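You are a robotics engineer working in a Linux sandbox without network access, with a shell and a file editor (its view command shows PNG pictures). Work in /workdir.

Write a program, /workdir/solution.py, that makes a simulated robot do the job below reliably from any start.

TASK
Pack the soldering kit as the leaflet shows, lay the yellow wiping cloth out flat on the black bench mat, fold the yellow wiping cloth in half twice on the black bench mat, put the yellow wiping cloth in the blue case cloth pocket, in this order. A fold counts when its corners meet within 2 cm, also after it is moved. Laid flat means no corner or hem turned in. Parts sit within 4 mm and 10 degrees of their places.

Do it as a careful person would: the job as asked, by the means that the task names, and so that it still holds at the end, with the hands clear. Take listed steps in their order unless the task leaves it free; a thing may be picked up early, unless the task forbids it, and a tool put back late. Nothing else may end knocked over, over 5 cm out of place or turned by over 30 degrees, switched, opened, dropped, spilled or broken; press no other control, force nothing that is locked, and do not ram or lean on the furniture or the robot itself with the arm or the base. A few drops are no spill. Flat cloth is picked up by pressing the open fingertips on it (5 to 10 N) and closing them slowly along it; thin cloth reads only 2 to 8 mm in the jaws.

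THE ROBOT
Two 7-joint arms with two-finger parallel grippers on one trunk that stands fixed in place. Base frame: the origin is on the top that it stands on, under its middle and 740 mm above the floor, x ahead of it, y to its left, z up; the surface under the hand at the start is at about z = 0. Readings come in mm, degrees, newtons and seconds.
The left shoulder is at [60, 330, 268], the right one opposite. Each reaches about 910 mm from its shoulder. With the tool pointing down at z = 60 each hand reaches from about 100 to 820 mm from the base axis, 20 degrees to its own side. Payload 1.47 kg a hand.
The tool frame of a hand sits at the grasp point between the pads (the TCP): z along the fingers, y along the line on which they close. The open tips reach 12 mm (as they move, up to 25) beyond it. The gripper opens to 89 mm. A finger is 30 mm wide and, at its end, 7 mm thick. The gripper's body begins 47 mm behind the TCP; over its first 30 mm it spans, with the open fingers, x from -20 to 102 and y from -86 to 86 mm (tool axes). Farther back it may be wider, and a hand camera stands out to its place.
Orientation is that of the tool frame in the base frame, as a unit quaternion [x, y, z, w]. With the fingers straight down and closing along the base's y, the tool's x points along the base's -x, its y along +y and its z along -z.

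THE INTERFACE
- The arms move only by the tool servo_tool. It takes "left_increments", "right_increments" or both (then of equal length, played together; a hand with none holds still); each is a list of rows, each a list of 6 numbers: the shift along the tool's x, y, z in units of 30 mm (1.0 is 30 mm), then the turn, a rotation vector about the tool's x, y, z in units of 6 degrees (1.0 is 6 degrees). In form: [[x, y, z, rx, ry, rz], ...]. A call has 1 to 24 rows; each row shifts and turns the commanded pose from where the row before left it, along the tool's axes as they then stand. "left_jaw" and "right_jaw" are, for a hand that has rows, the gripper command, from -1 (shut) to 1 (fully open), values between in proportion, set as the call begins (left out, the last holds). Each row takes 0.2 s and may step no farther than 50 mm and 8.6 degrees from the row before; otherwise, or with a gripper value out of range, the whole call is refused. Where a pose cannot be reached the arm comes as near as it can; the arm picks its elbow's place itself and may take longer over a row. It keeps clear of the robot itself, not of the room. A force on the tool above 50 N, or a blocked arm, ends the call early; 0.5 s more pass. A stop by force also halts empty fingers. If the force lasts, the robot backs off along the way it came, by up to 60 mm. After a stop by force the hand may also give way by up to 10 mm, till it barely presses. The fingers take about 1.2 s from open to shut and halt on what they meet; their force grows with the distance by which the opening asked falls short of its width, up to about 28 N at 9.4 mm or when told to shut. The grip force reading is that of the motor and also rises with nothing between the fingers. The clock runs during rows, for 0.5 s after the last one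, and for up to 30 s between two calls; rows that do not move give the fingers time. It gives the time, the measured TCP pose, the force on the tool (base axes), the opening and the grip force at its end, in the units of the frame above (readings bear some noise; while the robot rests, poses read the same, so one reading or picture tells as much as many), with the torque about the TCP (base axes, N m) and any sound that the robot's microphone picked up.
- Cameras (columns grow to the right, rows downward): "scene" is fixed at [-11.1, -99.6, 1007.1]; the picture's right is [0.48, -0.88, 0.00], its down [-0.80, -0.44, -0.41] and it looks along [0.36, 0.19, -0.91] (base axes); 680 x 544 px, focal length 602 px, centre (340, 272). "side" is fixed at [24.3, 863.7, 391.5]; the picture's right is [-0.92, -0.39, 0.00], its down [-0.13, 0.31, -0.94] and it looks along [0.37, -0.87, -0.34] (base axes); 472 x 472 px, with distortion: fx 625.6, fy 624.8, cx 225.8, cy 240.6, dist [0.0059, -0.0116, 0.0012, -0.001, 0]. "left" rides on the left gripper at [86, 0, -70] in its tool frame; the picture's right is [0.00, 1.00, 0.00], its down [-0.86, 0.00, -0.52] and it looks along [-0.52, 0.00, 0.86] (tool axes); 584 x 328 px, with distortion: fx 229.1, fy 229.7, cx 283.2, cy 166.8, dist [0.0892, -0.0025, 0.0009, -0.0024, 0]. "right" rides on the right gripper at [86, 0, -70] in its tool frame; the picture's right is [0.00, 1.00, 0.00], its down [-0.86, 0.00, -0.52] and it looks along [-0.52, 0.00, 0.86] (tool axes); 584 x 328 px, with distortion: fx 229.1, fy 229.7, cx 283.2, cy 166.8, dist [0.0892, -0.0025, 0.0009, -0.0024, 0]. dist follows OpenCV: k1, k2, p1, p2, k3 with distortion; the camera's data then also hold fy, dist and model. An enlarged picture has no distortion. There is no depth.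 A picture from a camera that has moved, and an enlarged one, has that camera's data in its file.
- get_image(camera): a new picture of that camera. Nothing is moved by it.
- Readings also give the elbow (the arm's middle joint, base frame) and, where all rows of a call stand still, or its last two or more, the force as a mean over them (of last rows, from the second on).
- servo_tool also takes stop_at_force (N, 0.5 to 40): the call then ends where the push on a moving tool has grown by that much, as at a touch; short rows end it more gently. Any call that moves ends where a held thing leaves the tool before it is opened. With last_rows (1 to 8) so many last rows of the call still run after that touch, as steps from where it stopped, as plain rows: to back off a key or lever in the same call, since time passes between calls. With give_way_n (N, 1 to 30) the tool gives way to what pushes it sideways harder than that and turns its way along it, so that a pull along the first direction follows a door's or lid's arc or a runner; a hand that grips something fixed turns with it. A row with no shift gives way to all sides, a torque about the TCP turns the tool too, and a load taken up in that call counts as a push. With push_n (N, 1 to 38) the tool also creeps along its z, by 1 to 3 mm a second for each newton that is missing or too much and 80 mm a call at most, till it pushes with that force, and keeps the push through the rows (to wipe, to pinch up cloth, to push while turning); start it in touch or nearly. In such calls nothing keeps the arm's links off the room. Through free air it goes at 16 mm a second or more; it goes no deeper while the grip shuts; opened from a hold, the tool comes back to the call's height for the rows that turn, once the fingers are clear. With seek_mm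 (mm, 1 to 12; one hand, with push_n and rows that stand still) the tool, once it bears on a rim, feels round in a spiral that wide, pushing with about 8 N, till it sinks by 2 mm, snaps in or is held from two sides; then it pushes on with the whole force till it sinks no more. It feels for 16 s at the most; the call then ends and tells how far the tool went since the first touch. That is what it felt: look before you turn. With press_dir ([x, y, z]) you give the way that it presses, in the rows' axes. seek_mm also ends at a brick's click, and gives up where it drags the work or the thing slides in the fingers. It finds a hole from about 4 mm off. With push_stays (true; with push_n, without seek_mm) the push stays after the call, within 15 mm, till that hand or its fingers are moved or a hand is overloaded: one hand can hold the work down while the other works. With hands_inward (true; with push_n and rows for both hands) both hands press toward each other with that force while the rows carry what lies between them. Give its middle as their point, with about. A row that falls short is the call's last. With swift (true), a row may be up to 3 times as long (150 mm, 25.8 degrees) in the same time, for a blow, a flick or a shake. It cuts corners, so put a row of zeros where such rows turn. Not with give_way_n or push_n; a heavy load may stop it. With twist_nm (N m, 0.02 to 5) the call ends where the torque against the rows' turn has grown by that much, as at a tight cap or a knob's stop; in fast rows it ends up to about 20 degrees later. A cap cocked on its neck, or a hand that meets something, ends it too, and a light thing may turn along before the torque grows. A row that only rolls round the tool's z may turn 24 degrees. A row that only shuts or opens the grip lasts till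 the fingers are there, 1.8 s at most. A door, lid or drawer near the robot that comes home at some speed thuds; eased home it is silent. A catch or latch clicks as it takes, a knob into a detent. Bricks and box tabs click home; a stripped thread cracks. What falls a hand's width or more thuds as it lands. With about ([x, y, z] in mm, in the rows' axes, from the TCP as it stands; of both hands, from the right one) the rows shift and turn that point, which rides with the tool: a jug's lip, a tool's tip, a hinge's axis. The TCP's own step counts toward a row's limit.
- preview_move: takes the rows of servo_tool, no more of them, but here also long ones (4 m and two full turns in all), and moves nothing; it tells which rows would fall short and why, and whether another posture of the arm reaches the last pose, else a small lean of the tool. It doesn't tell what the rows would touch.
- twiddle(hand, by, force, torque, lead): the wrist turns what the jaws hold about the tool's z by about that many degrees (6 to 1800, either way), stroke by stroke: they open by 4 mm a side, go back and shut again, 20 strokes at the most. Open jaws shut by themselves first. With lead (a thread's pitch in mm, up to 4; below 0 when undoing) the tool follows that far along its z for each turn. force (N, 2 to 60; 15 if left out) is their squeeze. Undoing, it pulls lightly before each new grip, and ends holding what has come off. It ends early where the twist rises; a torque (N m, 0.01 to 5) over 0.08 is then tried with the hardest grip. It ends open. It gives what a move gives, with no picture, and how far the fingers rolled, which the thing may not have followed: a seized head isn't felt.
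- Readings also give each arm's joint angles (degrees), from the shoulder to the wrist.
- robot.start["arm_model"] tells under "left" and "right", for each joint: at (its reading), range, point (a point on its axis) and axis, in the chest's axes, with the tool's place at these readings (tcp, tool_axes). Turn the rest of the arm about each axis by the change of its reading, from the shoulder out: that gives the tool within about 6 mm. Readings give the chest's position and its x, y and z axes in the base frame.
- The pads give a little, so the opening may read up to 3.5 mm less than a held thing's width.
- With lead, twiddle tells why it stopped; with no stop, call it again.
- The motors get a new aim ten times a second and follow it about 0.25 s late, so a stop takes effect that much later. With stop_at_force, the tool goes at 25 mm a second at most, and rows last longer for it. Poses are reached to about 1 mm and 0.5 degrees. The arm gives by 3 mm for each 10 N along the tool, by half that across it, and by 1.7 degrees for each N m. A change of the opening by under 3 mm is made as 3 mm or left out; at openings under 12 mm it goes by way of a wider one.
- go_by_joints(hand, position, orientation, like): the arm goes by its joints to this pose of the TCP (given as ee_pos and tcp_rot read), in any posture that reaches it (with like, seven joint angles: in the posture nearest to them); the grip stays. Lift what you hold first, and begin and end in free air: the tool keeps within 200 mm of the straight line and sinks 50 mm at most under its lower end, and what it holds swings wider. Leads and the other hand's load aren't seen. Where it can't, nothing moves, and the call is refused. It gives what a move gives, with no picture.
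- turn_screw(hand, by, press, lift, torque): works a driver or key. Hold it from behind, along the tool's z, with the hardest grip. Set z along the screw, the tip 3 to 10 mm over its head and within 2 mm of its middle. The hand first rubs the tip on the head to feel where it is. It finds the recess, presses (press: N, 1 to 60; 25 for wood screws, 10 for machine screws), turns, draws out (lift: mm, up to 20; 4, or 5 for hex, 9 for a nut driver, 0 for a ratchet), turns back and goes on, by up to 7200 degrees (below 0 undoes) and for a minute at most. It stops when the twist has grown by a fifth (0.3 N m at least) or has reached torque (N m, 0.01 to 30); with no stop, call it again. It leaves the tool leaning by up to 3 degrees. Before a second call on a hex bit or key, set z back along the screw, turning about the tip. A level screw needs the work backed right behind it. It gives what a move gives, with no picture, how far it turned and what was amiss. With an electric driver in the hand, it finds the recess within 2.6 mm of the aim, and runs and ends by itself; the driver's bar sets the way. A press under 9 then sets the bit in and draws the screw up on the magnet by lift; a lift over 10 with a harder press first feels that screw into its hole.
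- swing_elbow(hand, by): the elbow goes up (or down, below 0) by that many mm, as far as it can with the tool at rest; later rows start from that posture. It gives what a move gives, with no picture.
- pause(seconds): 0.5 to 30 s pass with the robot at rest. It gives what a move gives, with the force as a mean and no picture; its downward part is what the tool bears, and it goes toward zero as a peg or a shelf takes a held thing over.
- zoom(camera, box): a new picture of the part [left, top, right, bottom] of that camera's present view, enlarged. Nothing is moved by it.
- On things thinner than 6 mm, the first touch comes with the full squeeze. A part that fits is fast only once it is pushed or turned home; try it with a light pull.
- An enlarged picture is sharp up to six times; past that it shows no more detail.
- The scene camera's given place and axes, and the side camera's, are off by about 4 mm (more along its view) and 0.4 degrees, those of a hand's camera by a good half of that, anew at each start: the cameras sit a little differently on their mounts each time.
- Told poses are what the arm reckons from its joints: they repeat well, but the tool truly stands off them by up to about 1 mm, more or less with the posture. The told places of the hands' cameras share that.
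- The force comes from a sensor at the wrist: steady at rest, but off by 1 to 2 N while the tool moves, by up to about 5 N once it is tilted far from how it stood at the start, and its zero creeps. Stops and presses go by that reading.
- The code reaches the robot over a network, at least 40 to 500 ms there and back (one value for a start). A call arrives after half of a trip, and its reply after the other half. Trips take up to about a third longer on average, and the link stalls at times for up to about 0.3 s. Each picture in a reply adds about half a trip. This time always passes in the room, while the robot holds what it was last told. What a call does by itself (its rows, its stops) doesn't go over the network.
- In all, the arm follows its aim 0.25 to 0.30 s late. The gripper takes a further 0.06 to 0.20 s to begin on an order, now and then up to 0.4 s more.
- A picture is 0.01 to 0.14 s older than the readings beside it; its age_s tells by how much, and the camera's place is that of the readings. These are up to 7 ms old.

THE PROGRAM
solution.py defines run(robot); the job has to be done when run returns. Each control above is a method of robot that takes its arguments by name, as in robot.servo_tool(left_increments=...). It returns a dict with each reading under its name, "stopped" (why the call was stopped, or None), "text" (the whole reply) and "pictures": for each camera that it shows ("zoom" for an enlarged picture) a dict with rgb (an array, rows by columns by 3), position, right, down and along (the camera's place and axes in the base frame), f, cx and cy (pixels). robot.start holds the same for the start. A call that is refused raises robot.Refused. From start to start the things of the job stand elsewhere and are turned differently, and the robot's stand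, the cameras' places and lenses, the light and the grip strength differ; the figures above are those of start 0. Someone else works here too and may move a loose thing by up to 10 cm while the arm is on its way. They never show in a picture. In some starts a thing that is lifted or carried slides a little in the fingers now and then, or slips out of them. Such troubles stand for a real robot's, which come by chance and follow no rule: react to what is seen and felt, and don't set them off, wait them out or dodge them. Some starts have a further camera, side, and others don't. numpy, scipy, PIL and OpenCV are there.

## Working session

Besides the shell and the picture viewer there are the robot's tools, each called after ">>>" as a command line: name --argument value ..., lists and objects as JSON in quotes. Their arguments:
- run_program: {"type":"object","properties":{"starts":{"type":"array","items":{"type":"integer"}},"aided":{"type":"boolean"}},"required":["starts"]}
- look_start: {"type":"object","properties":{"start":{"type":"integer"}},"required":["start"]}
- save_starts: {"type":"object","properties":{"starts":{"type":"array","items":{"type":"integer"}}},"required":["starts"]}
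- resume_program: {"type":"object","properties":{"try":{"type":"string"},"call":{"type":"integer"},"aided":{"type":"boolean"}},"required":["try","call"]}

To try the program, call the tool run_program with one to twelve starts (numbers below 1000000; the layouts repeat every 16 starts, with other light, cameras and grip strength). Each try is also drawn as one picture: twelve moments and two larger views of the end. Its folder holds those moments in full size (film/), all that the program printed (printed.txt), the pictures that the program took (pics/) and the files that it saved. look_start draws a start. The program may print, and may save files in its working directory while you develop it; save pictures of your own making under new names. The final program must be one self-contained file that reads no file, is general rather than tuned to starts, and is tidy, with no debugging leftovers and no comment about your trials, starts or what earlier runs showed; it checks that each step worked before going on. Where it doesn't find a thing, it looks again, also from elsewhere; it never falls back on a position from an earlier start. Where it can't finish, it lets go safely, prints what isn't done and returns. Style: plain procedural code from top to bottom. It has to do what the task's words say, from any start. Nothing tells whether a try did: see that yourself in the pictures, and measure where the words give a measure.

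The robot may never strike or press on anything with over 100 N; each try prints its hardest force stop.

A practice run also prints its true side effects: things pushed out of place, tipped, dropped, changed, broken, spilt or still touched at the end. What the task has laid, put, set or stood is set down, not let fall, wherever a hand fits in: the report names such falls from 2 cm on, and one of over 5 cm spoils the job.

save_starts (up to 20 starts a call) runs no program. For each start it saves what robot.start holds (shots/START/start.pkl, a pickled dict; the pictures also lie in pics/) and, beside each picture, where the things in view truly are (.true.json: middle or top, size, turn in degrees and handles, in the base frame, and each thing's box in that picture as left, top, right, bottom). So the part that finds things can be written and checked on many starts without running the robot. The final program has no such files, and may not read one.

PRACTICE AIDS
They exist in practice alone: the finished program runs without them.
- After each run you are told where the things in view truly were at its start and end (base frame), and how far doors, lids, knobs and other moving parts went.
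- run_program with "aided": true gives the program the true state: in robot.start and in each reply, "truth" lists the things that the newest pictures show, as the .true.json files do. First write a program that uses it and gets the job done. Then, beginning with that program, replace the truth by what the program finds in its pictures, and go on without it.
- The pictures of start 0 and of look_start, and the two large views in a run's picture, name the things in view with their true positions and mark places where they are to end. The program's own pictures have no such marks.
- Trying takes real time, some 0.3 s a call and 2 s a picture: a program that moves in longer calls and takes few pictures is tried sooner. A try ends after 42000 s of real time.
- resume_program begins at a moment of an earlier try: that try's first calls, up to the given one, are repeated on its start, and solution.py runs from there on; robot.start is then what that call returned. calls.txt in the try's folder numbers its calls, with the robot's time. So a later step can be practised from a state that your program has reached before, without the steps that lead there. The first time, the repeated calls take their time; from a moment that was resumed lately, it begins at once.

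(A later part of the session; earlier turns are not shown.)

>>> run_program --starts '[0,16,32,48,64,80,96,112]' --aided true

```text
start 0: the program crashed; ended at 29 s after 16 calls; force stops 0; side effects: none; picture: runs/010_start0/film.png
truly, at the start (base frame, mm): orange gas can middle [416.0, -84.0, 55.0], turned -84.0 degrees; heat gel bottle middle [418.0, 152.0, 40.0], turned -45.0 degrees; red fitting brush middle [262.0, 80.0, 13.0], turned -93.0 degrees; blue fitting brush middle [235.0, 25.0, 13.0], turned -85.0 degrees; small flux tin middle [388.0, 42.0, 18.0], turned 101.0 degrees; green solder reel middle [335.0, 143.0, 23.0], turned 116.0 degrees; red tape spool middle [408.0, -26.0, 14.0], turned -177.0 degrees; brown abrasive block middle [288.0, -53.0, 15.0], turned -81.0 degrees; small olive box middle [221.0, 145.0, 16.0], turned 37.0 degrees; yellow wiping cloth middle [309.0, -221.0, 6.0], its own corners [[175.0, -148.0, 3.0], [168.0, -327.0, 1.0], [441.0, -354.0, 1.0], [446.0, -119.0, 4.0]], 64% lying open; black bench mat top [322.0, 0.0, 2.0], turned 90.0 degrees; blue case cloth pocket top [431.0, 330.0, 4.0], turned 90.0 degrees; soldering kit leaflet middle [595.0, -10.0, 133.0], turned -90.0 degrees; yellow pipe tail middle [363.0, -386.0, 49.0], turned 90.0 degrees; blue pipe tail middle [311.0, -386.0, 49.0], turned 90.0 degrees; blue soldering case middle [345.0, 330.0, 19.0], turned -90.0 degrees
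truly, at the end (base frame, mm): orange gas can middle [416.0, -84.0, 55.0], turned -84.0 degrees; heat gel bottle middle [418.0, 152.0, 40.0], turned -45.0 degrees; red fitting brush middle [262.0, 80.0, 13.0], turned -93.0 degrees; blue fitting brush middle [235.0, 25.0, 13.0], turned -85.0 degrees; small flux tin middle [388.0, 42.0, 18.0], turned 101.0 degrees; green solder reel middle [335.0, 143.0, 23.0], turned 116.0 degrees; red tape spool middle [408.0, -26.0, 14.0], turned -177.0 degrees; brown abrasive block middle [288.0, -53.0, 15.0], turned -81.0 degrees; small olive box middle [221.0, 145.0, 16.0], turned 37.0 degrees; yellow wiping cloth middle [331.0, -271.0, 7.0], its own corners [[176.0, -148.0, 3.0], [226.0, -365.0, 15.0], [455.0, -450.0, 6.0], [446.0, -120.0, 7.0]], 71% lying open; black bench mat top [322.0, 0.0, 2.0], turned 90.0 degrees; blue case cloth pocket top [431.0, 330.0, 4.0], turned 90.0 degrees; yellow pipe tail middle [363.0, -386.0, 49.0], turned 90.0 degrees; white pipe liner middle [363.0, -434.0, 17.0], turned 90.0 degrees; blue pipe tail middle [311.0, -386.0, 49.0], turned 90.0 degrees; white pipe liner middle [311.0, -434.0, 17.0], turned 90.0 degrees
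variant -45 30 25 25 1
before #5 {'centre': [309.0, -221.0, 6.0], 'top_z': 31.0, 'own_corners': [[175.0, -148.0, 3.0], [168.0, -327.0, 1.0], [441.0, -354.0, 1.0], [446.0, -119.0, 4.0]], 'lies_open': 0.64}
pressed [ 418.  -326.7   26.6  -45.     0.     0. ] [-2.0, 0.0, 11.3] 30.4 12.9
closing 0.0 [ 417.3 -326.7   26.4  -44.9   -0.2    0.2] [0.0, -0.2, 7.7] 1.9 27.9 16.7
pinched #8 {'centre': [311.0, -222.0, 6.0], 'top_z': 28.0, 'own_corners': [[175.0, -148.0, 3.0], [175.0, -337.0, 1.0], [442.0, -350.0, 17.0], [446.0, -119.0, 4.0]], 'lies_open': 0.63}
None 1.9
lifted #10 {'centre': [312.0, -226.0, 10.0], 'top_z': 64.0, 'own_corners': [[175.0, -148.0, 3.0], [184.0, -349.0, 1.0], [441.0, -351.0, 64.0], [446.0, -119.0, 4.0]], 'lies_open': 0.63}
None 1.9 [0.0, 0.5, 0.2]
dragged #12 {'centre': [331.0, -271.0, 7.0], 'top_z': 33.0, 'own_corners': [[176.0, -148.0, 3.0], [225.0, -365.0, 14.0], [462.0, -440.0, 31.0], [446.0, -120.0, 7.0]], 'lies_open': 0.7}
released #16 {'centre': [331.0, -271.0, 7.0], 'top_z': 34.0, 'own_corners': [[176.0, -148.0, 3.0], [226.0, -365.0, 15.0], [455.0, -450.0, 6.0], [446.0, -120.0, 7.0]], 'lies_open': 0.71}
Traceback (most recent call last):
  File "solution.py", line 1214, in run
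    park(job)
    ~~~~^^^^^
  File "solution.py", line 712, in park
    travel(job, hand, np.r_[np.clip(here[0], 300, 400), here[1], 260, here[3], 0, 0])
    ~~~~~~^^^^^^^^^^^^^^^^^^^^^^^^^^^^^^^^^^^^^^^^^^^^^^^^^^^^^^^^^^^^^^^^^^^^^^^^^^^
  File "solution.py", line 699, in travel
    way = route(stance(job, hand), goal, hand_boxes(opening(job, hand)), obstacles(job))
                                                                         ~~~~~~~~~^^^^^
  File "solution.py", line 651, in obstacles
    clouds = [apply(job['case'], case_surface()), apply(job['mat'], leaflet_surface()), job['cloth']]
                    ~~~^^^^^^^^
KeyError: 'case'

start 16: the program crashed; ended at 39 s after 19 calls; force stops 0; side effects: none; picture: runs/010_start16/film.png
truly, at the start (base frame, mm): orange gas can middle [416.0, -84.0, 55.0], turned -84.0 degrees; heat gel bottle middle [418.0, 152.0, 40.0], turned -45.0 degrees; red fitting brush middle [262.0, 80.0, 13.0], turned -93.0 degrees; blue fitting brush middle [235.0, 25.0, 13.0], turned -85.0 degrees; small flux tin middle [388.0, 42.0, 18.0], turned 101.0 degrees; green solder reel middle [335.0, 143.0, 23.0], turned 116.0 degrees; red tape spool middle [408.0, -26.0, 14.0], turned -177.0 degrees; brown abrasive block middle [288.0, -53.0, 15.0], turned -81.0 degrees; small olive box middle [221.0, 145.0, 16.0], turned 37.0 degrees; yellow wiping cloth middle [309.0, -221.0, 6.0], its own corners [[175.0, -148.0, 3.0], [168.0, -327.0, 1.0], [441.0, -354.0, 1.0], [446.0, -119.0, 4.0]], 64% lying open; black bench mat top [322.0, 0.0, 2.0], turned 90.0 degrees; blue case cloth pocket top [431.0, 330.0, 4.0], turned 90.0 degrees; yellow pipe tail middle [363.0, -386.0, 49.0], turned 90.0 degrees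; blue pipe tail middle [311.0, -386.0, 49.0], turned 90.0 degrees; soldering kit leaflet middle [595.0, -10.0, 133.0], turned -90.0 degrees; red pipe tail middle [259.0, -386.0, 49.0], turned 90.0 degrees
truly, at the end (base frame, mm): orange gas can middle [416.0, -84.0, 55.0], turned -84.0 degrees; heat gel bottle middle [418.0, 152.0, 40.0], turned -45.0 degrees; red fitting brush middle [262.0, 80.0, 13.0], turned -93.0 degrees; blue fitting brush middle [235.0, 25.0, 13.0], turned -85.0 degrees; small flux tin middle [388.0, 42.0, 18.0], turned 101.0 degrees; green solder reel middle [335.0, 143.0, 23.0], turned 116.0 degrees; red tape spool middle [408.0, -26.0, 14.0], turned -177.0 degrees; brown abrasive block middle [288.0, -53.0, 15.0], turned -81.0 degrees; small olive box middle [221.0, 145.0, 16.0], turned 37.0 degrees; yellow wiping cloth middle [332.0, -272.0, 6.0], its own corners [[175.0, -148.0, 3.0], [235.0, -365.0, 8.0], [456.0, -451.0, 13.0], [447.0, -122.0, 8.0]], 68% lying open; black bench mat top [322.0, 0.0, 2.0], turned 90.0 degrees; blue case cloth pocket top [431.0, 330.0, 4.0], turned 90.0 degrees; yellow pipe tail middle [363.0, -386.0, 49.0], turned 90.0 degrees; white pipe liner middle [363.0, -434.0, 17.0], turned 90.0 degrees; blue pipe tail middle [311.0, -386.0, 49.0], turned 90.0 degrees; white pipe liner middle [311.0, -434.0, 17.0], turned 90.0 degrees
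variant -45 45 30 30 4
before #5 {'centre': [309.0, -221.0, 6.0], 'top_z': 31.0, 'own_corners': [[175.0, -148.0, 3.0], [168.0, -327.0, 1.0], [441.0, -354.0, 1.0], [446.0, -119.0, 4.0]], 'lies_open': 0.64}
pressed [ 412.7 -322.    25.6  -44.9   -0.4   -0.3] [-1.4, -1.2, 11.0] 46.1 13.3
closing 33.75 [ 413.1 -322.1   27.2  -44.9   -0.3   -0.1] [-0.3, -1.0, 6.9] 30.8 0.0 15.3
closing 22.5 [ 412.9 -322.1   27.6  -44.9   -0.2   -0.3] [0.5, 0.4, 6.3] 20.3 0.2 16.9
closing 11.25 [ 413.2 -321.7   27.4  -44.9   -0.6   -0.1] [-1.6, 0.2, 10.9] 10.4 0.1 18.7
closing 0.0 [ 412.1 -322.2   26.8  -44.8   -0.3   -0.1] [-0.7, 0.1, 7.0] 2.9 5.2 25.0
pinched #11 {'centre': [311.0, -223.0, 7.0], 'top_z': 28.0, 'own_corners': [[175.0, -148.0, 3.0], [180.0, -341.0, 1.0], [443.0, -354.0, 19.0], [446.0, -119.0, 4.0]], 'lies_open': 0.61}
None 2.9
lifted #13 {'centre': [314.0, -227.0, 12.0], 'top_z': 68.0, 'own_corners': [[175.0, -148.0, 3.0], [197.0, -354.0, 1.0], [442.0, -354.0, 67.0], [446.0, -119.0, 4.0]], 'lies_open': 0.61}
None 2.9 [-0.3, -0.1, -0.1]
dragged #15 {'centre': [330.0, -271.0, 7.0], 'top_z': 34.0, 'own_corners': [[175.0, -148.0, 3.0], [233.0, -365.0, 6.0], [462.0, -443.0, 33.0], [446.0, -121.0, 8.0]], 'lies_open': 0.68}
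released #19 {'centre': [332.0, -272.0, 6.0], 'top_z': 28.0, 'own_corners': [[175.0, -148.0, 3.0], [235.0, -365.0, 8.0], [456.0, -451.0, 13.0], [447.0, -122.0, 8.0]], 'lies_open': 0.68}
Traceback (most recent call last):
  File "solution.py", line 1214, in run
    park(job)
    ~~~~^^^^^
  File "solution.py", line 712, in park
    travel(job, hand, np.r_[np.clip(here[0], 300, 400), here[1], 260, here[3], 0, 0])
    ~~~~~~^^^^^^^^^^^^^^^^^^^^^^^^^^^^^^^^^^^^^^^^^^^^^^^^^^^^^^^^^^^^^^^^^^^^^^^^^^^
  File "solution.py", line 699, in travel
    way = route(stance(job, hand), goal, hand_boxes(opening(job, hand)), obstacles(job))
                                                                         ~~~~~~~~~^^^^^
  File "solution.py", line 651, in obstacles
    clouds = [apply(job['case'], case_surface()), apply(job['mat'], leaflet_surface()), job['cloth']]
                    ~~~^^^^^^^^
KeyError: 'case'

start 32: the program crashed; ended at 32 s after 16 calls; force stops 0; side effects: none; picture: runs/010_start32/film.png
truly, at the start (base frame, mm): orange gas can middle [416.0, -84.0, 55.0], turned -84.0 degrees; heat gel bottle middle [418.0, 152.0, 40.0], turned -45.0 degrees; red fitting brush middle [262.0, 80.0, 13.0], turned -93.0 degrees; blue fitting brush middle [235.0, 25.0, 13.0], turned -85.0 degrees; small flux tin middle [388.0, 42.0, 18.0], turned 101.0 degrees; green solder reel middle [335.0, 143.0, 23.0], turned 116.0 degrees; red tape spool middle [408.0, -26.0, 14.0], turned -177.0 degrees; brown abrasive block middle [288.0, -53.0, 15.0], turned -81.0 degrees; small olive box middle [221.0, 145.0, 16.0], turned 37.0 degrees; yellow wiping cloth middle [309.0, -221.0, 6.0], its own corners [[175.0, -148.0, 3.0], [168.0, -327.0, 1.0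], [441.0, -354.0, 1.0], [446.0, -119.0, 4.0]], 64% lying open; black bench mat top [322.0, 0.0, 2.0], turned 90.0 degrees; blue case cloth pocket top [431.0, 330.0, 4.0], turned 90.0 degrees; soldering kit leaflet middle [595.0, -10.0, 133.0], turned -90.0 degrees; yellow pipe tail middle [363.0, -386.0, 49.0], turned 90.0 degrees; blue pipe tail middle [311.0, -386.0, 49.0], turned 90.0 degrees; red pipe tail middle [259.0, -386.0, 49.0], turned 90.0 degrees
truly, at the end (base frame, mm): orange gas can middle [416.0, -84.0, 55.0], turned -84.0 degrees; heat gel bottle middle [418.0, 152.0, 40.0], turned -45.0 degrees; red fitting brush middle [262.0, 80.0, 13.0], turned -93.0 degrees; blue fitting brush middle [235.0, 25.0, 13.0], turned -85.0 degrees; small flux tin middle [388.0, 42.0, 18.0], turned 101.0 degrees; green solder reel middle [335.0, 143.0, 23.0], turned 116.0 degrees; red tape spool middle [408.0, -26.0, 14.0], turned -177.0 degrees; brown abrasive block middle [288.0, -53.0, 15.0], turned -81.0 degrees; small olive box middle [221.0, 145.0, 16.0], turned 37.0 degrees; yellow wiping cloth middle [331.0, -279.0, 7.0], its own corners [[176.0, -148.0, 3.0], [219.0, -365.0, 1.0], [456.0, -443.0, 1.0], [447.0, -121.0, 6.0]], 75% lying open; black bench mat top [322.0, 0.0, 2.0], turned 90.0 degrees; blue case cloth pocket top [431.0, 330.0, 4.0], turned 90.0 degrees; yellow pipe tail middle [361.0, -400.0, 48.0], turned 85.0 degrees; white pipe liner middle [363.0, -434.0, 17.0], turned 90.0 degrees; blue pipe tail middle [311.0, -386.0, 49.0], turned 90.0 degrees; white pipe liner middle [311.0, -434.0, 17.0], turned 90.0 degrees
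variant 0 30 20 25 1
before #5 {'centre': [309.0, -221.0, 6.0], 'top_z': 31.0, 'own_corners': [[175.0, -148.0, 3.0], [168.0, -327.0, 1.0], [441.0, -354.0, 1.0], [446.0, -119.0, 4.0]], 'lies_open': 0.64}
pressed [ 422.6 -327.3   26.2   -0.1    0.     0. ] [-1.3, 0.1, 6.1] 30.4 12.3
closing 0.0 [ 422.7 -327.2   26.1   -0.2   -0.5    0.2] [-1.0, 0.6, 6.8] 2.9 3.9 19.6
pinched #8 {'centre': [310.0, -224.0, 6.0], 'top_z': 29.0, 'own_corners': [[175.0, -148.0, 3.0], [169.0, -335.0, 1.0], [443.0, -339.0, 1.0], [446.0, -119.0, 4.0]], 'lies_open': 0.65}
None 2.9
lifted #10 {'centre': [312.0, -231.0, 11.0], 'top_z': 61.0, 'own_corners': [[175.0, -148.0, 3.0], [180.0, -357.0, 1.0], [442.0, -330.0, 34.0], [446.0, -119.0, 4.0]], 'lies_open': 0.64}
None 2.9 [-0.3, 0.3, -0.2]
dragged #12 {'centre': [330.0, -279.0, 8.0], 'top_z': 45.0, 'own_corners': [[176.0, -148.0, 3.0], [212.0, -363.0, 1.0], [463.0, -420.0, 2.0], [447.0, -122.0, 6.0]], 'lies_open': 0.73}
released #16 {'centre': [331.0, -279.0, 7.0], 'top_z': 39.0, 'own_corners': [[176.0, -148.0, 3.0], [219.0, -365.0, 1.0], [456.0, -443.0, 1.0], [447.0, -121.0, 6.0]], 'lies_open': 0.75}
Traceback (most recent call last):
  File "solution.py", line 1214, in run
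    park(job)
    ~~~~^^^^^
  File "solution.py", line 712, in park
    travel(job, hand, np.r_[np.clip(here[0], 300, 400), here[1], 260, here[3], 0, 0])
    ~~~~~~^^^^^^^^^^^^^^^^^^^^^^^^^^^^^^^^^^^^^^^^^^^^^^^^^^^^^^^^^^^^^^^^^^^^^^^^^^^
  File "solution.py", line 699, in travel
    way = route(stance(job, hand), goal, hand_boxes(opening(job, hand)), obstacles(job))
                                                                         ~~~~~~~~~^^^^^
  File "solution.py", line 651, in obstacles
    clouds = [apply(job['case'], case_surface()), apply(job['mat'], leaflet_surface()), job['cloth']]
                    ~~~^^^^^^^^
KeyError: 'case'

start 48: the program crashed; ended at 29 s after 16 calls; force stops 0; side effects: none; picture: runs/010_start48/film.png
truly, at the start (base frame, mm): orange gas can middle [416.0, -84.0, 55.0], turned -84.0 degrees; heat gel bottle middle [418.0, 152.0, 40.0], turned -45.0 degrees; red fitting brush middle [262.0, 80.0, 13.0], turned -93.0 degrees; blue fitting brush middle [235.0, 25.0, 13.0], turned -85.0 degrees; small flux tin middle [388.0, 42.0, 18.0], turned 101.0 degrees; green solder reel middle [335.0, 143.0, 23.0], turned 116.0 degrees; red tape spool middle [408.0, -26.0, 14.0], turned -177.0 degrees; brown abrasive block middle [288.0, -53.0, 15.0], turned -81.0 degrees; small olive box middle [221.0, 145.0, 16.0], turned 37.0 degrees; yellow wiping cloth middle [309.0, -221.0, 6.0], its own corners [[175.0, -148.0, 3.0], [168.0, -327.0, 1.0], [441.0, -354.0, 1.0], [446.0, -119.0, 4.0]], 64% lying open; black bench mat top [322.0, 0.0, 2.0], turned 90.0 degrees; blue case cloth pocket top [431.0, 330.0, 4.0], turned 90.0 degrees; soldering kit leaflet middle [595.0, -10.0, 133.0], turned -90.0 degrees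; yellow pipe tail middle [363.0, -386.0, 49.0], turned 90.0 degrees; blue pipe tail middle [311.0, -386.0, 49.0], turned 90.0 degrees; blue soldering case middle [345.0, 330.0, 19.0], turned -90.0 degrees
truly, at the end (base frame, mm): orange gas can middle [416.0, -84.0, 55.0], turned -84.0 degrees; heat gel bottle middle [418.0, 152.0, 40.0], turned -45.0 degrees; red fitting brush middle [262.0, 80.0, 13.0], turned -93.0 degrees; blue fitting brush middle [235.0, 25.0, 13.0], turned -85.0 degrees; small flux tin middle [388.0, 42.0, 18.0], turned 101.0 degrees; green solder reel middle [335.0, 143.0, 23.0], turned 116.0 degrees; red tape spool middle [408.0, -26.0, 14.0], turned -177.0 degrees; brown abrasive block middle [288.0, -53.0, 15.0], turned -81.0 degrees; small olive box middle [221.0, 145.0, 16.0], turned 37.0 degrees; yellow wiping cloth middle [336.0, -288.0, 8.0], its own corners [[184.0, -154.0, 3.0], [221.0, -365.0, 1.0], [465.0, -444.0, 1.0], [454.0, -133.0, 6.0]], 74% lying open; black bench mat top [322.0, 0.0, 2.0], turned 90.0 degrees; blue case cloth pocket top [431.0, 330.0, 4.0], turned 90.0 degrees; yellow pipe tail middle [363.0, -403.0, 47.0], turned 90.0 degrees; white pipe liner middle [363.0, -434.0, 17.0], turned 90.0 degrees; blue pipe tail middle [311.0, -386.0, 49.0], turned 90.0 degrees; white pipe liner middle [311.0, -434.0, 17.0], turned 90.0 degrees
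variant 0 50 20 15 1
before #5 {'centre': [309.0, -221.0, 6.0], 'top_z': 31.0, 'own_corners': [[175.0, -148.0, 3.0], [168.0, -327.0, 1.0], [441.0, -354.0, 1.0], [446.0, -119.0, 4.0]], 'lies_open': 0.64}
pressed [ 421.6 -336.    23.9    0.2   -0.2    0.3] [-1.0, 0.6, 6.6] 50.3 10.9
closing 0.0 [ 422.1 -336.4   26.3    0.2   -0.3   -0.3] [0.5, 0.3, 5.7] 2.7 7.5 18.1
pinched #8 {'centre': [311.0, -229.0, 6.0], 'top_z': 28.0, 'own_corners': [[175.0, -148.0, 3.0], [171.0, -341.0, 1.0], [444.0, -348.0, 1.0], [446.0, -119.0, 4.0]], 'lies_open': 0.67}
None 2.7
lifted #10 {'centre': [313.0, -235.0, 10.0], 'top_z': 61.0, 'own_corners': [[175.0, -148.0, 3.0], [182.0, -362.0, 1.0], [441.0, -343.0, 36.0], [446.0, -119.0, 4.0]], 'lies_open': 0.67}
None 2.7 [-0.2, 0.2, 0.0]
dragged #12 {'centre': [333.0, -286.0, 8.0], 'top_z': 42.0, 'own_corners': [[181.0, -151.0, 3.0], [217.0, -365.0, 1.0], [462.0, -431.0, 1.0], [452.0, -131.0, 6.0]], 'lies_open': 0.73}
released #16 {'centre': [336.0, -288.0, 8.0], 'top_z': 44.0, 'own_corners': [[184.0, -154.0, 3.0], [221.0, -365.0, 1.0], [465.0, -444.0, 1.0], [454.0, -133.0, 6.0]], 'lies_open': 0.74}
Traceback (most recent call last):
  File "solution.py", line 1214, in run
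    park(job)
    ~~~~^^^^^
  File "solution.py", line 712, in park
    travel(job, hand, np.r_[np.clip(here[0], 300, 400), here[1], 260, here[3], 0, 0])
    ~~~~~~^^^^^^^^^^^^^^^^^^^^^^^^^^^^^^^^^^^^^^^^^^^^^^^^^^^^^^^^^^^^^^^^^^^^^^^^^^^
  File "solution.py", line 699, in travel
    way = route(stance(job, hand), goal, hand_boxes(opening(job, hand)), obstacles(job))
                                                                         ~~~~~~~~~^^^^^
  File "solution.py", line 651, in obstacles
    clouds = [apply(job['case'], case_surface()), apply(job['mat'], leaflet_surface()), job['cloth']]
                    ~~~^^^^^^^^
KeyError: 'case'

start 64: the program crashed; ended at 32 s after 16 calls; force stops 0; side effects: none; picture: runs/010_start64/film.png
truly, at the start (base frame, mm): orange gas can middle [416.0, -84.0, 55.0], turned -84.0 degrees; heat gel bottle middle [418.0, 152.0, 40.0], turned -45.0 degrees; red fitting brush middle [262.0, 80.0, 13.0], turned -93.0 degrees; blue fitting brush middle [235.0, 25.0, 13.0], turned -85.0 degrees; small flux tin middle [388.0, 42.0, 18.0], turned 101.0 degrees; green solder reel middle [335.0, 143.0, 23.0], turned 116.0 degrees; red tape spool middle [408.0, -26.0, 14.0], turned -177.0 degrees; brown abrasive block middle [288.0, -53.0, 15.0], turned -81.0 degrees; small olive box middle [221.0, 145.0, 16.0], turned 37.0 degrees; yellow wiping cloth middle [309.0, -221.0, 6.0], its own corners [[175.0, -148.0, 3.0], [168.0, -327.0, 1.0], [441.0, -354.0, 1.0], [446.0, -119.0, 4.0]], 64% lying open; black bench mat top [322.0, 0.0, 2.0], turned 90.0 degrees; blue case cloth pocket top [431.0, 330.0, 4.0], turned 90.0 degrees; soldering kit leaflet middle [595.0, -10.0, 133.0], turned -90.0 degrees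; blue soldering case middle [345.0, 330.0, 19.0], turned -90.0 degrees; yellow pipe tail middle [363.0, -386.0, 49.0], turned 90.0 degrees; blue pipe tail middle [311.0, -386.0, 49.0], turned 90.0 degrees
truly, at the end (base frame, mm): orange gas can middle [416.0, -84.0, 55.0], turned -84.0 degrees; heat gel bottle middle [418.0, 152.0, 40.0], turned -45.0 degrees; red fitting brush middle [262.0, 80.0, 13.0], turned -93.0 degrees; blue fitting brush middle [235.0, 25.0, 13.0], turned -85.0 degrees; small flux tin middle [388.0, 42.0, 18.0], turned 101.0 degrees; green solder reel middle [335.0, 143.0, 23.0], turned 116.0 degrees; red tape spool middle [408.0, -26.0, 14.0], turned -177.0 degrees; brown abrasive block middle [288.0, -53.0, 15.0], turned -81.0 degrees; small olive box middle [221.0, 145.0, 16.0], turned 37.0 degrees; yellow wiping cloth middle [332.0, -278.0, 8.0], its own corners [[176.0, -148.0, 3.0], [234.0, -365.0, 1.0], [463.0, -444.0, 1.0], [446.0, -119.0, 6.0]], 76% lying open; black bench mat top [322.0, 0.0, 2.0], turned 90.0 degrees; blue case cloth pocket top [431.0, 330.0, 4.0], turned 90.0 degrees; yellow pipe tail middle [362.0, -399.0, 48.0], turned 66.0 degrees; white pipe liner middle [363.0, -434.0, 17.0], turned 90.0 degrees; blue pipe tail middle [311.0, -386.0, 49.0], turned 90.0 degrees; white pipe liner middle [311.0, -434.0, 17.0], turned 90.0 degrees
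variant -90 40 30 15 1
before #5 {'centre': [309.0, -221.0, 6.0], 'top_z': 31.0, 'own_corners': [[175.0, -148.0, 3.0], [168.0, -327.0, 1.0], [441.0, -354.0, 1.0], [446.0, -119.0, 4.0]], 'lies_open': 0.64}
pressed [ 413.4 -337.6   25.6  -89.8   -0.2    0.3] [-0.8, 0.4, 9.9] 39.4 14.1
closing 0.0 [ 413.2 -337.6   26.1  -90.    -0.1    0.1] [-0.5, 0.0, 7.1] 2.7 5.7 21.2
pinched #8 {'centre': [313.0, -225.0, 6.0], 'top_z': 29.0, 'own_corners': [[175.0, -148.0, 3.0], [182.0, -348.0, 1.0], [427.0, -354.0, 1.0], [446.0, -119.0, 4.0]], 'lies_open': 0.64}
None 2.7
lifted #10 {'centre': [314.0, -230.0, 9.0], 'top_z': 61.0, 'own_corners': [[175.0, -148.0, 3.0], [192.0, -363.0, 1.0], [417.0, -354.0, 35.0], [446.0, -119.0, 4.0]], 'lies_open': 0.65}
None 2.7 [0.1, 0.2, -0.3]
dragged #12 {'centre': [331.0, -279.0, 9.0], 'top_z': 46.0, 'own_corners': [[176.0, -148.0, 3.0], [232.0, -365.0, 1.0], [440.0, -445.0, 5.0], [446.0, -119.0, 6.0]], 'lies_open': 0.74}
released #16 {'centre': [332.0, -278.0, 8.0], 'top_z': 45.0, 'own_corners': [[176.0, -148.0, 3.0], [234.0, -365.0, 1.0], [463.0, -444.0, 1.0], [446.0, -119.0, 6.0]], 'lies_open': 0.76}
Traceback (most recent call last):
  File "solution.py", line 1214, in run
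    park(job)
    ~~~~^^^^^
  File "solution.py", line 712, in park
    travel(job, hand, np.r_[np.clip(here[0], 300, 400), here[1], 260, here[3], 0, 0])
    ~~~~~~^^^^^^^^^^^^^^^^^^^^^^^^^^^^^^^^^^^^^^^^^^^^^^^^^^^^^^^^^^^^^^^^^^^^^^^^^^^
  File "solution.py", line 699, in travel
    way = route(stance(job, hand), goal, hand_boxes(opening(job, hand)), obstacles(job))
                                                                         ~~~~~~~~~^^^^^
  File "solution.py", line 651, in obstacles
    clouds = [apply(job['case'], case_surface()), apply(job['mat'], leaflet_surface()), job['cloth']]
                    ~~~^^^^^^^^
KeyError: 'case'

start 80: the program crashed; ended at 30 s after 16 calls; force stops 0; side effects: none; picture: runs/010_start80/film.png
truly, at the start (base frame, mm): orange gas can middle [416.0, -84.0, 55.0], turned -84.0 degrees; heat gel bottle middle [418.0, 152.0, 40.0], turned -45.0 degrees; red fitting brush middle [262.0, 80.0, 13.0], turned -93.0 degrees; blue fitting brush middle [235.0, 25.0, 13.0], turned -85.0 degrees; small flux tin middle [388.0, 42.0, 18.0], turned 101.0 degrees; green solder reel middle [335.0, 143.0, 23.0], turned 116.0 degrees; red tape spool middle [408.0, -26.0, 14.0], turned -177.0 degrees; brown abrasive block middle [288.0, -53.0, 15.0], turned -81.0 degrees; small olive box middle [221.0, 144.0, 16.0], turned 37.0 degrees; yellow wiping cloth middle [309.0, -221.0, 6.0], its own corners [[175.0, -148.0, 3.0], [167.0, -327.0, 1.0], [441.0, -354.0, 1.0], [446.0, -120.0, 4.0]], 64% lying open; black bench mat top [322.0, 0.0, 2.0], turned 90.0 degrees; blue case cloth pocket top [431.0, 330.0, 4.0], turned 90.0 degrees; soldering kit leaflet middle [595.0, -10.0, 133.0], turned -90.0 degrees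; yellow pipe tail middle [363.0, -386.0, 49.0], turned 90.0 degrees; blue pipe tail middle [311.0, -386.0, 49.0], turned 90.0 degrees; blue soldering case middle [345.0, 330.0, 19.0], turned -90.0 degrees
truly, at the end (base frame, mm): orange gas can middle [416.0, -84.0, 55.0], turned -84.0 degrees; heat gel bottle middle [418.0, 152.0, 40.0], turned -45.0 degrees; red fitting brush middle [262.0, 80.0, 13.0], turned -93.0 degrees; blue fitting brush middle [235.0, 25.0, 13.0], turned -85.0 degrees; small flux tin middle [388.0, 42.0, 18.0], turned 101.0 degrees; green solder reel middle [335.0, 143.0, 23.0], turned 116.0 degrees; red tape spool middle [408.0, -26.0, 14.0], turned -177.0 degrees; brown abrasive block middle [288.0, -53.0, 15.0], turned -81.0 degrees; small olive box middle [221.0, 144.0, 16.0], turned 37.0 degrees; yellow wiping cloth middle [334.0, -277.0, 7.0], its own corners [[177.0, -150.0, 3.0], [235.0, -363.0, 1.0], [450.0, -445.0, 1.0], [446.0, -120.0, 7.0]], 74% lying open; black bench mat top [322.0, 0.0, 2.0], turned 90.0 degrees; blue case cloth pocket top [431.0, 330.0, 4.0], turned 90.0 degrees; yellow pipe tail middle [363.0, -403.0, 47.0], turned 90.0 degrees; white pipe liner middle [363.0, -434.0, 17.0], turned 90.0 degrees; blue pipe tail middle [311.0, -386.0, 49.0], turned 90.0 degrees; white pipe liner middle [311.0, -434.0, 17.0], turned 90.0 degrees
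variant -135 40 30 30 1
before #5 {'centre': [309.0, -221.0, 6.0], 'top_z': 31.0, 'own_corners': [[175.0, -148.0, 3.0], [167.0, -327.0, 1.0], [441.0, -354.0, 1.0], [446.0, -120.0, 4.0]], 'lies_open': 0.64}
pressed [ 412.6 -321.5   25.3 -135.1    0.1    0.4] [-1.3, -0.7, 9.6] 40.0 14.9
closing 0.0 [ 413.3 -321.6   26.2 -135.     0.2    0.2] [0.0, 0.5, 6.8] 2.1 28.3 18.7
pinched #8 {'centre': [314.0, -228.0, 6.0], 'top_z': 28.0, 'own_corners': [[175.0, -148.0, 3.0], [181.0, -352.0, 1.0], [425.0, -339.0, 1.0], [446.0, -120.0, 4.0]], 'lies_open': 0.65}
None 2.1
lifted #10 {'centre': [314.0, -231.0, 11.0], 'top_z': 65.0, 'own_corners': [[175.0, -148.0, 3.0], [185.0, -359.0, 1.0], [413.0, -334.0, 34.0], [446.0, -120.0, 4.0]], 'lies_open': 0.65}
None 2.1 [-0.1, 0.5, 0.1]
dragged #12 {'centre': [335.0, -279.0, 8.0], 'top_z': 40.0, 'own_corners': [[177.0, -150.0, 3.0], [234.0, -363.0, 1.0], [436.0, -424.0, 2.0], [446.0, -120.0, 7.0]], 'lies_open': 0.73}
released #16 {'centre': [334.0, -277.0, 7.0], 'top_z': 41.0, 'own_corners': [[177.0, -150.0, 3.0], [235.0, -363.0, 1.0], [450.0, -445.0, 1.0], [446.0, -120.0, 7.0]], 'lies_open': 0.74}
Traceback (most recent call last):
  File "solution.py", line 1214, in run
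    park(job)
    ~~~~^^^^^
  File "solution.py", line 712, in park
    travel(job, hand, np.r_[np.clip(here[0], 300, 400), here[1], 260, here[3], 0, 0])
    ~~~~~~^^^^^^^^^^^^^^^^^^^^^^^^^^^^^^^^^^^^^^^^^^^^^^^^^^^^^^^^^^^^^^^^^^^^^^^^^^^
  File "solution.py", line 699, in travel
    way = route(stance(job, hand), goal, hand_boxes(opening(job, hand)), obstacles(job))
                                                                         ~~~~~~~~~^^^^^
  File "solution.py", line 651, in obstacles
    clouds = [apply(job['case'], case_surface()), apply(job['mat'], leaflet_surface()), job['cloth']]
                    ~~~^^^^^^^^
KeyError: 'case'

start 96: the program crashed; ended at 33 s after 20 calls; force stops 0; side effects: none; picture: runs/010_start96/film.png
truly, at the start (base frame, mm): orange gas can middle [416.0, -84.0, 55.0], turned -84.0 degrees; heat gel bottle middle [418.0, 152.0, 40.0], turned -45.0 degrees; red fitting brush middle [262.0, 80.0, 13.0], turned -93.0 degrees; blue fitting brush middle [235.0, 25.0, 13.0], turned -85.0 degrees; small flux tin middle [388.0, 42.0, 18.0], turned 101.0 degrees; green solder reel middle [335.0, 143.0, 23.0], turned 116.0 degrees; red tape spool middle [408.0, -26.0, 14.0], turned -177.0 degrees; brown abrasive block middle [288.0, -53.0, 15.0], turned -81.0 degrees; small olive box middle [221.0, 144.0, 16.0], turned 37.0 degrees; yellow wiping cloth middle [309.0, -221.0, 6.0], its own corners [[175.0, -148.0, 3.0], [167.0, -327.0, 1.0], [441.0, -354.0, 1.0], [446.0, -120.0, 4.0]], 64% lying open; black bench mat top [322.0, 0.0, 2.0], turned 90.0 degrees; blue case cloth pocket top [431.0, 330.0, 4.0], turned 90.0 degrees; blue soldering case middle [345.0, 330.0, 19.0], turned -90.0 degrees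; soldering kit leaflet middle [595.0, -10.0, 133.0], turned -90.0 degrees; yellow pipe tail middle [363.0, -386.0, 49.0], turned 90.0 degrees; blue pipe tail middle [311.0, -386.0, 49.0], turned 90.0 degrees
truly, at the end (base frame, mm): orange gas can middle [416.0, -84.0, 55.0], turned -84.0 degrees; heat gel bottle middle [418.0, 152.0, 40.0], turned -45.0 degrees; red fitting brush middle [262.0, 80.0, 13.0], turned -93.0 degrees; blue fitting brush middle [235.0, 25.0, 13.0], turned -85.0 degrees; small flux tin middle [388.0, 42.0, 18.0], turned 101.0 degrees; green solder reel middle [335.0, 143.0, 23.0], turned 116.0 degrees; red tape spool middle [408.0, -26.0, 14.0], turned -177.0 degrees; brown abrasive block middle [288.0, -53.0, 15.0], turned -81.0 degrees; small olive box middle [221.0, 144.0, 16.0], turned 37.0 degrees; yellow wiping cloth middle [332.0, -284.0, 8.0], its own corners [[183.0, -150.0, 3.0], [205.0, -362.0, 1.0], [454.0, -419.0, 1.0], [453.0, -134.0, 6.0]], 72% lying open; black bench mat top [322.0, 0.0, 2.0], turned 90.0 degrees; blue case cloth pocket top [431.0, 330.0, 4.0], turned 90.0 degrees; yellow pipe tail middle [363.0, -403.0, 47.0], turned 90.0 degrees; white pipe liner middle [363.0, -434.0, 17.0], turned 90.0 degrees; blue pipe tail middle [311.0, -386.0, 49.0], turned 90.0 degrees; white pipe liner middle [311.0, -434.0, 17.0], turned 90.0 degrees
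variant 0 60 25 40 5
before #5 {'centre': [309.0, -221.0, 6.0], 'top_z': 31.0, 'own_corners': [[175.0, -148.0, 3.0], [167.0, -327.0, 1.0], [441.0, -354.0, 1.0], [446.0, -120.0, 4.0]], 'lies_open': 0.64}
pressed [ 417.  -311.5   22.2    0.2   -0.2   -0.2] [-1.8, 0.1, 10.4] 60.8 10.8
closing 48.0 [ 418.  -311.    24.6   -0.1   -0.1   -0.1] [1.0, 1.1, 6.5] 47.7 1.2 12.5
closing 36.0 [ 417.9 -311.6   26.2   -0.    -0.3   -0.2] [1.0, -0.2, 5.4] 35.5 0.6 14.1
closing 24.0 [ 418.4 -311.2   26.7    0.1   -0.5   -0.3] [1.0, 0.4, 6.1] 22.7 0.9 15.8
closing 12.0 [ 417.5 -311.1   26.6    0.2    0.    -0.5] [0.4, -0.1, 6.4] 10.2 0.4 17.2
closing 0.0 [ 417.3 -311.7   26.2    0.1   -0.2   -0.3] [0.0, -0.3, 7.3] 2.9 5.2 23.1
pinched #12 {'centre': [311.0, -227.0, 7.0], 'top_z': 29.0, 'own_corners': [[175.0, -148.0, 3.0], [172.0, -339.0, 1.0], [443.0, -324.0, 1.0], [446.0, -120.0, 4.0]], 'lies_open': 0.63}
None 2.9
lifted #14 {'centre': [313.0, -233.0, 13.0], 'top_z': 77.0, 'own_corners': [[175.0, -148.0, 3.0], [188.0, -365.0, 1.0], [442.0, -315.0, 36.0], [446.0, -120.0, 4.0]], 'lies_open': 0.64}
None 2.9 [0.3, 0.5, 0.3]
dragged #16 {'centre': [331.0, -284.0, 9.0], 'top_z': 42.0, 'own_corners': [[181.0, -149.0, 3.0], [204.0, -363.0, 1.0], [464.0, -403.0, 1.0], [453.0, -134.0, 6.0]], 'lies_open': 0.71}
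released #20 {'centre': [332.0, -284.0, 8.0], 'top_z': 42.0, 'own_corners': [[183.0, -150.0, 3.0], [205.0, -362.0, 1.0], [454.0, -419.0, 1.0], [453.0, -134.0, 6.0]], 'lies_open': 0.72}
Traceback (most recent call last):
  File "solution.py", line 1214, in run
    park(job)
    ~~~~^^^^^
  File "solution.py", line 712, in park
    travel(job, hand, np.r_[np.clip(here[0], 300, 400), here[1], 260, here[3], 0, 0])
    ~~~~~~^^^^^^^^^^^^^^^^^^^^^^^^^^^^^^^^^^^^^^^^^^^^^^^^^^^^^^^^^^^^^^^^^^^^^^^^^^^
  File "solution.py", line 699, in travel
    way = route(stance(job, hand), goal, hand_boxes(opening(job, hand)), obstacles(job))
                                                                         ~~~~~~~~~^^^^^
  File "solution.py", line 651, in obstacles
    clouds = [apply(job['case'], case_surface()), apply(job['mat'], leaflet_surface()), job['cloth']]
                    ~~~^^^^^^^^
KeyError: 'case'

start 112: the program crashed; ended at 38 s after 18 calls; force stops 0; side effects: mf tail yellow tipped; picture: runs/010_start112/film.png
truly, at the start (base frame, mm): orange gas can middle [416.0, -84.0, 55.0], turned -84.0 degrees; heat gel bottle middle [418.0, 152.0, 40.0], turned -45.0 degrees; red fitting brush middle [262.0, 80.0, 13.0], turned -93.0 degrees; blue fitting brush middle [235.0, 25.0, 13.0], turned -85.0 degrees; small flux tin middle [388.0, 42.0, 18.0], turned 101.0 degrees; green solder reel middle [335.0, 143.0, 23.0], turned 116.0 degrees; red tape spool middle [408.0, -26.0, 14.0], turned -177.0 degrees; brown abrasive block middle [288.0, -53.0, 15.0], turned -81.0 degrees; small olive box middle [221.0, 145.0, 16.0], turned 37.0 degrees; yellow wiping cloth middle [309.0, -221.0, 6.0], its own corners [[175.0, -148.0, 3.0],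 [168.0, -327.0, 1.0], [441.0, -354.0, 1.0], [446.0, -119.0, 4.0]], 64% lying open; black bench mat top [322.0, 0.0, 2.0], turned 90.0 degrees; blue case cloth pocket top [431.0, 330.0, 4.0], turned 90.0 degrees; soldering kit leaflet middle [595.0, -10.0, 133.0], turned -90.0 degrees; blue soldering case middle [345.0, 330.0, 19.0], turned -90.0 degrees; yellow pipe tail middle [363.0, -386.0, 49.0], turned 90.0 degrees; blue pipe tail middle [311.0, -386.0, 49.0], turned 90.0 degrees
truly, at the end (base frame, mm): orange gas can middle [416.0, -84.0, 55.0], turned -84.0 degrees; heat gel bottle middle [418.0, 152.0, 40.0], turned -45.0 degrees; red fitting brush middle [262.0, 80.0, 13.0], turned -93.0 degrees; blue fitting brush middle [235.0, 25.0, 13.0], turned -85.0 degrees; small flux tin middle [388.0, 42.0, 18.0], turned 101.0 degrees; green solder reel middle [335.0, 143.0, 23.0], turned 116.0 degrees; red tape spool middle [408.0, -26.0, 14.0], turned -177.0 degrees; brown abrasive block middle [288.0, -53.0, 15.0], turned -81.0 degrees; small olive box middle [221.0, 145.0, 16.0], turned 37.0 degrees; yellow wiping cloth middle [333.0, -286.0, 7.0], its own corners [[176.0, -148.0, 3.0], [238.0, -365.0, 1.0], [461.0, -449.0, 5.0], [446.0, -121.0, 6.0]], 80% lying open; black bench mat top [322.0, 0.0, 2.0], turned 90.0 degrees; blue case cloth pocket top [431.0, 330.0, 4.0], turned 90.0 degrees; yellow pipe tail middle [376.0, -420.0, 22.0], turned -163.0 degrees; white pipe liner middle [362.0, -435.0, 18.0], turned 92.0 degrees; blue pipe tail middle [311.0, -403.0, 47.0], turned 90.0 degrees; white pipe liner middle [311.0, -434.0, 17.0], turned 90.0 degrees
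variant -135 40 10 10 3
before #5 {'centre': [309.0, -221.0, 6.0], 'top_z': 31.0, 'own_corners': [[175.0, -148.0, 3.0], [168.0, -327.0, 1.0], [441.0, -354.0, 1.0], [446.0, -119.0, 4.0]], 'lies_open': 0.64}
pressed [ 432.4 -341.6   25.5 -134.8    0.4   -0.1] [-1.3, -0.1, 8.3] 40.3 15.4
closing 26.666666666666664 [ 432.7 -341.4   26.5 -134.8    0.4   -0.2] [-0.6, 0.9, 7.1] 26.7 0.7 17.2
closing 13.333333333333332 [ 432.7 -341.4   26.6 -135.2    0.2   -0.2] [-1.0, 0.6, 7.5] 13.2 0.8 19.0
closing 0.0 [ 432.6 -341.8   26.2 -135.1    0.4   -0.2] [-0.7, 0.5, 6.7] 2.3 7.2 25.2
pinched #10 {'centre': [315.0, -230.0, 6.0], 'top_z': 28.0, 'own_corners': [[175.0, -148.0, 3.0], [180.0, -353.0, 1.0], [431.0, -343.0, 1.0], [446.0, -119.0, 4.0]], 'lies_open': 0.68}
None 2.3
lifted #12 {'centre': [314.0, -234.0, 9.0], 'top_z': 57.0, 'own_corners': [[175.0, -148.0, 3.0], [184.0, -362.0, 1.0], [430.0, -343.0, 48.0], [446.0, -119.0, 4.0]], 'lies_open': 0.68}
None 2.3 [-0.3, 0.4, 0.1]
dragged #14 {'centre': [333.0, -288.0, 7.0], 'top_z': 43.0, 'own_corners': [[176.0, -148.0, 3.0], [236.0, -365.0, 1.0], [452.0, -433.0, 17.0], [447.0, -121.0, 6.0]], 'lies_open': 0.79}
released #18 {'centre': [333.0, -286.0, 7.0], 'top_z': 41.0, 'own_corners': [[176.0, -148.0, 3.0], [238.0, -365.0, 1.0], [461.0, -449.0, 5.0], [446.0, -121.0, 6.0]], 'lies_open': 0.8}
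Traceback (most recent call last):
  File "solution.py", line 1214, in run
    park(job)
    ~~~~^^^^^
  File "solution.py", line 712, in park
    travel(job, hand, np.r_[np.clip(here[0], 300, 400), here[1], 260, here[3], 0, 0])
    ~~~~~~^^^^^^^^^^^^^^^^^^^^^^^^^^^^^^^^^^^^^^^^^^^^^^^^^^^^^^^^^^^^^^^^^^^^^^^^^^^
  File "solution.py", line 699, in travel
    way = route(stance(job, hand), goal, hand_boxes(opening(job, hand)), obstacles(job))
                                                                         ~~~~~~~~~^^^^^
  File "solution.py", line 651, in obstacles
    clouds = [apply(job['case'], case_surface()), apply(job['mat'], leaflet_surface()), job['cloth']]
                    ~~~^^^^^^^^
KeyError: 'case'
```

```bash
cd /workdir
cat > mont.py <<'E'
import sys, glob, cv2, numpy as np
def mont(files, out, cols, w):
    ims=[]
    for f in files:
        im=cv2.imread(f); h=int(im.shape[0]*w/im.shape[1]); im=cv2.resize(im,(w,h),interpolation=cv2.INTER_AREA)
        cv2.putText(im,f.split('/')[-3][-7:]+' '+f.split('/')[-1][:-4] if f.count('/')>1 else f,(3,12),0,.42,(255,255,255),1); ims.append(im)
    H=max(i.shape[0] for i in ims); ims=[np.pad(i,((0,H-i.shape[0]),(0,0),(0,0))) for i in ims]
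    while len(ims)%cols: ims.append(0*ims[0])
    cv2.imwrite(out,np.vstack([np.hstack(ims[i:i+cols]) for i in range(0,len(ims),cols)]))
if __name__=='__main__':
    mont(sys.argv[4:],sys.argv[1],int(sys.argv[2]),int(sys.argv[3]))
E
ls runs/010_start0/pics; python3 mont.py v/m.png 4 440 $(for s in 0 48 80 112; do ls runs/010_start$s/pics/*right.png | tail -4; done)
```

```text
000_left.json
000_left.png
000_right.json
000_right.png
000_scene.json
000_scene.png
000_side.json
000_side.png
007_right.json
007_right.png
011_right.json
011_right.png
013_right.json
013_right.png
016_right.json
016_right.png
021_right.json
021_right.png
```

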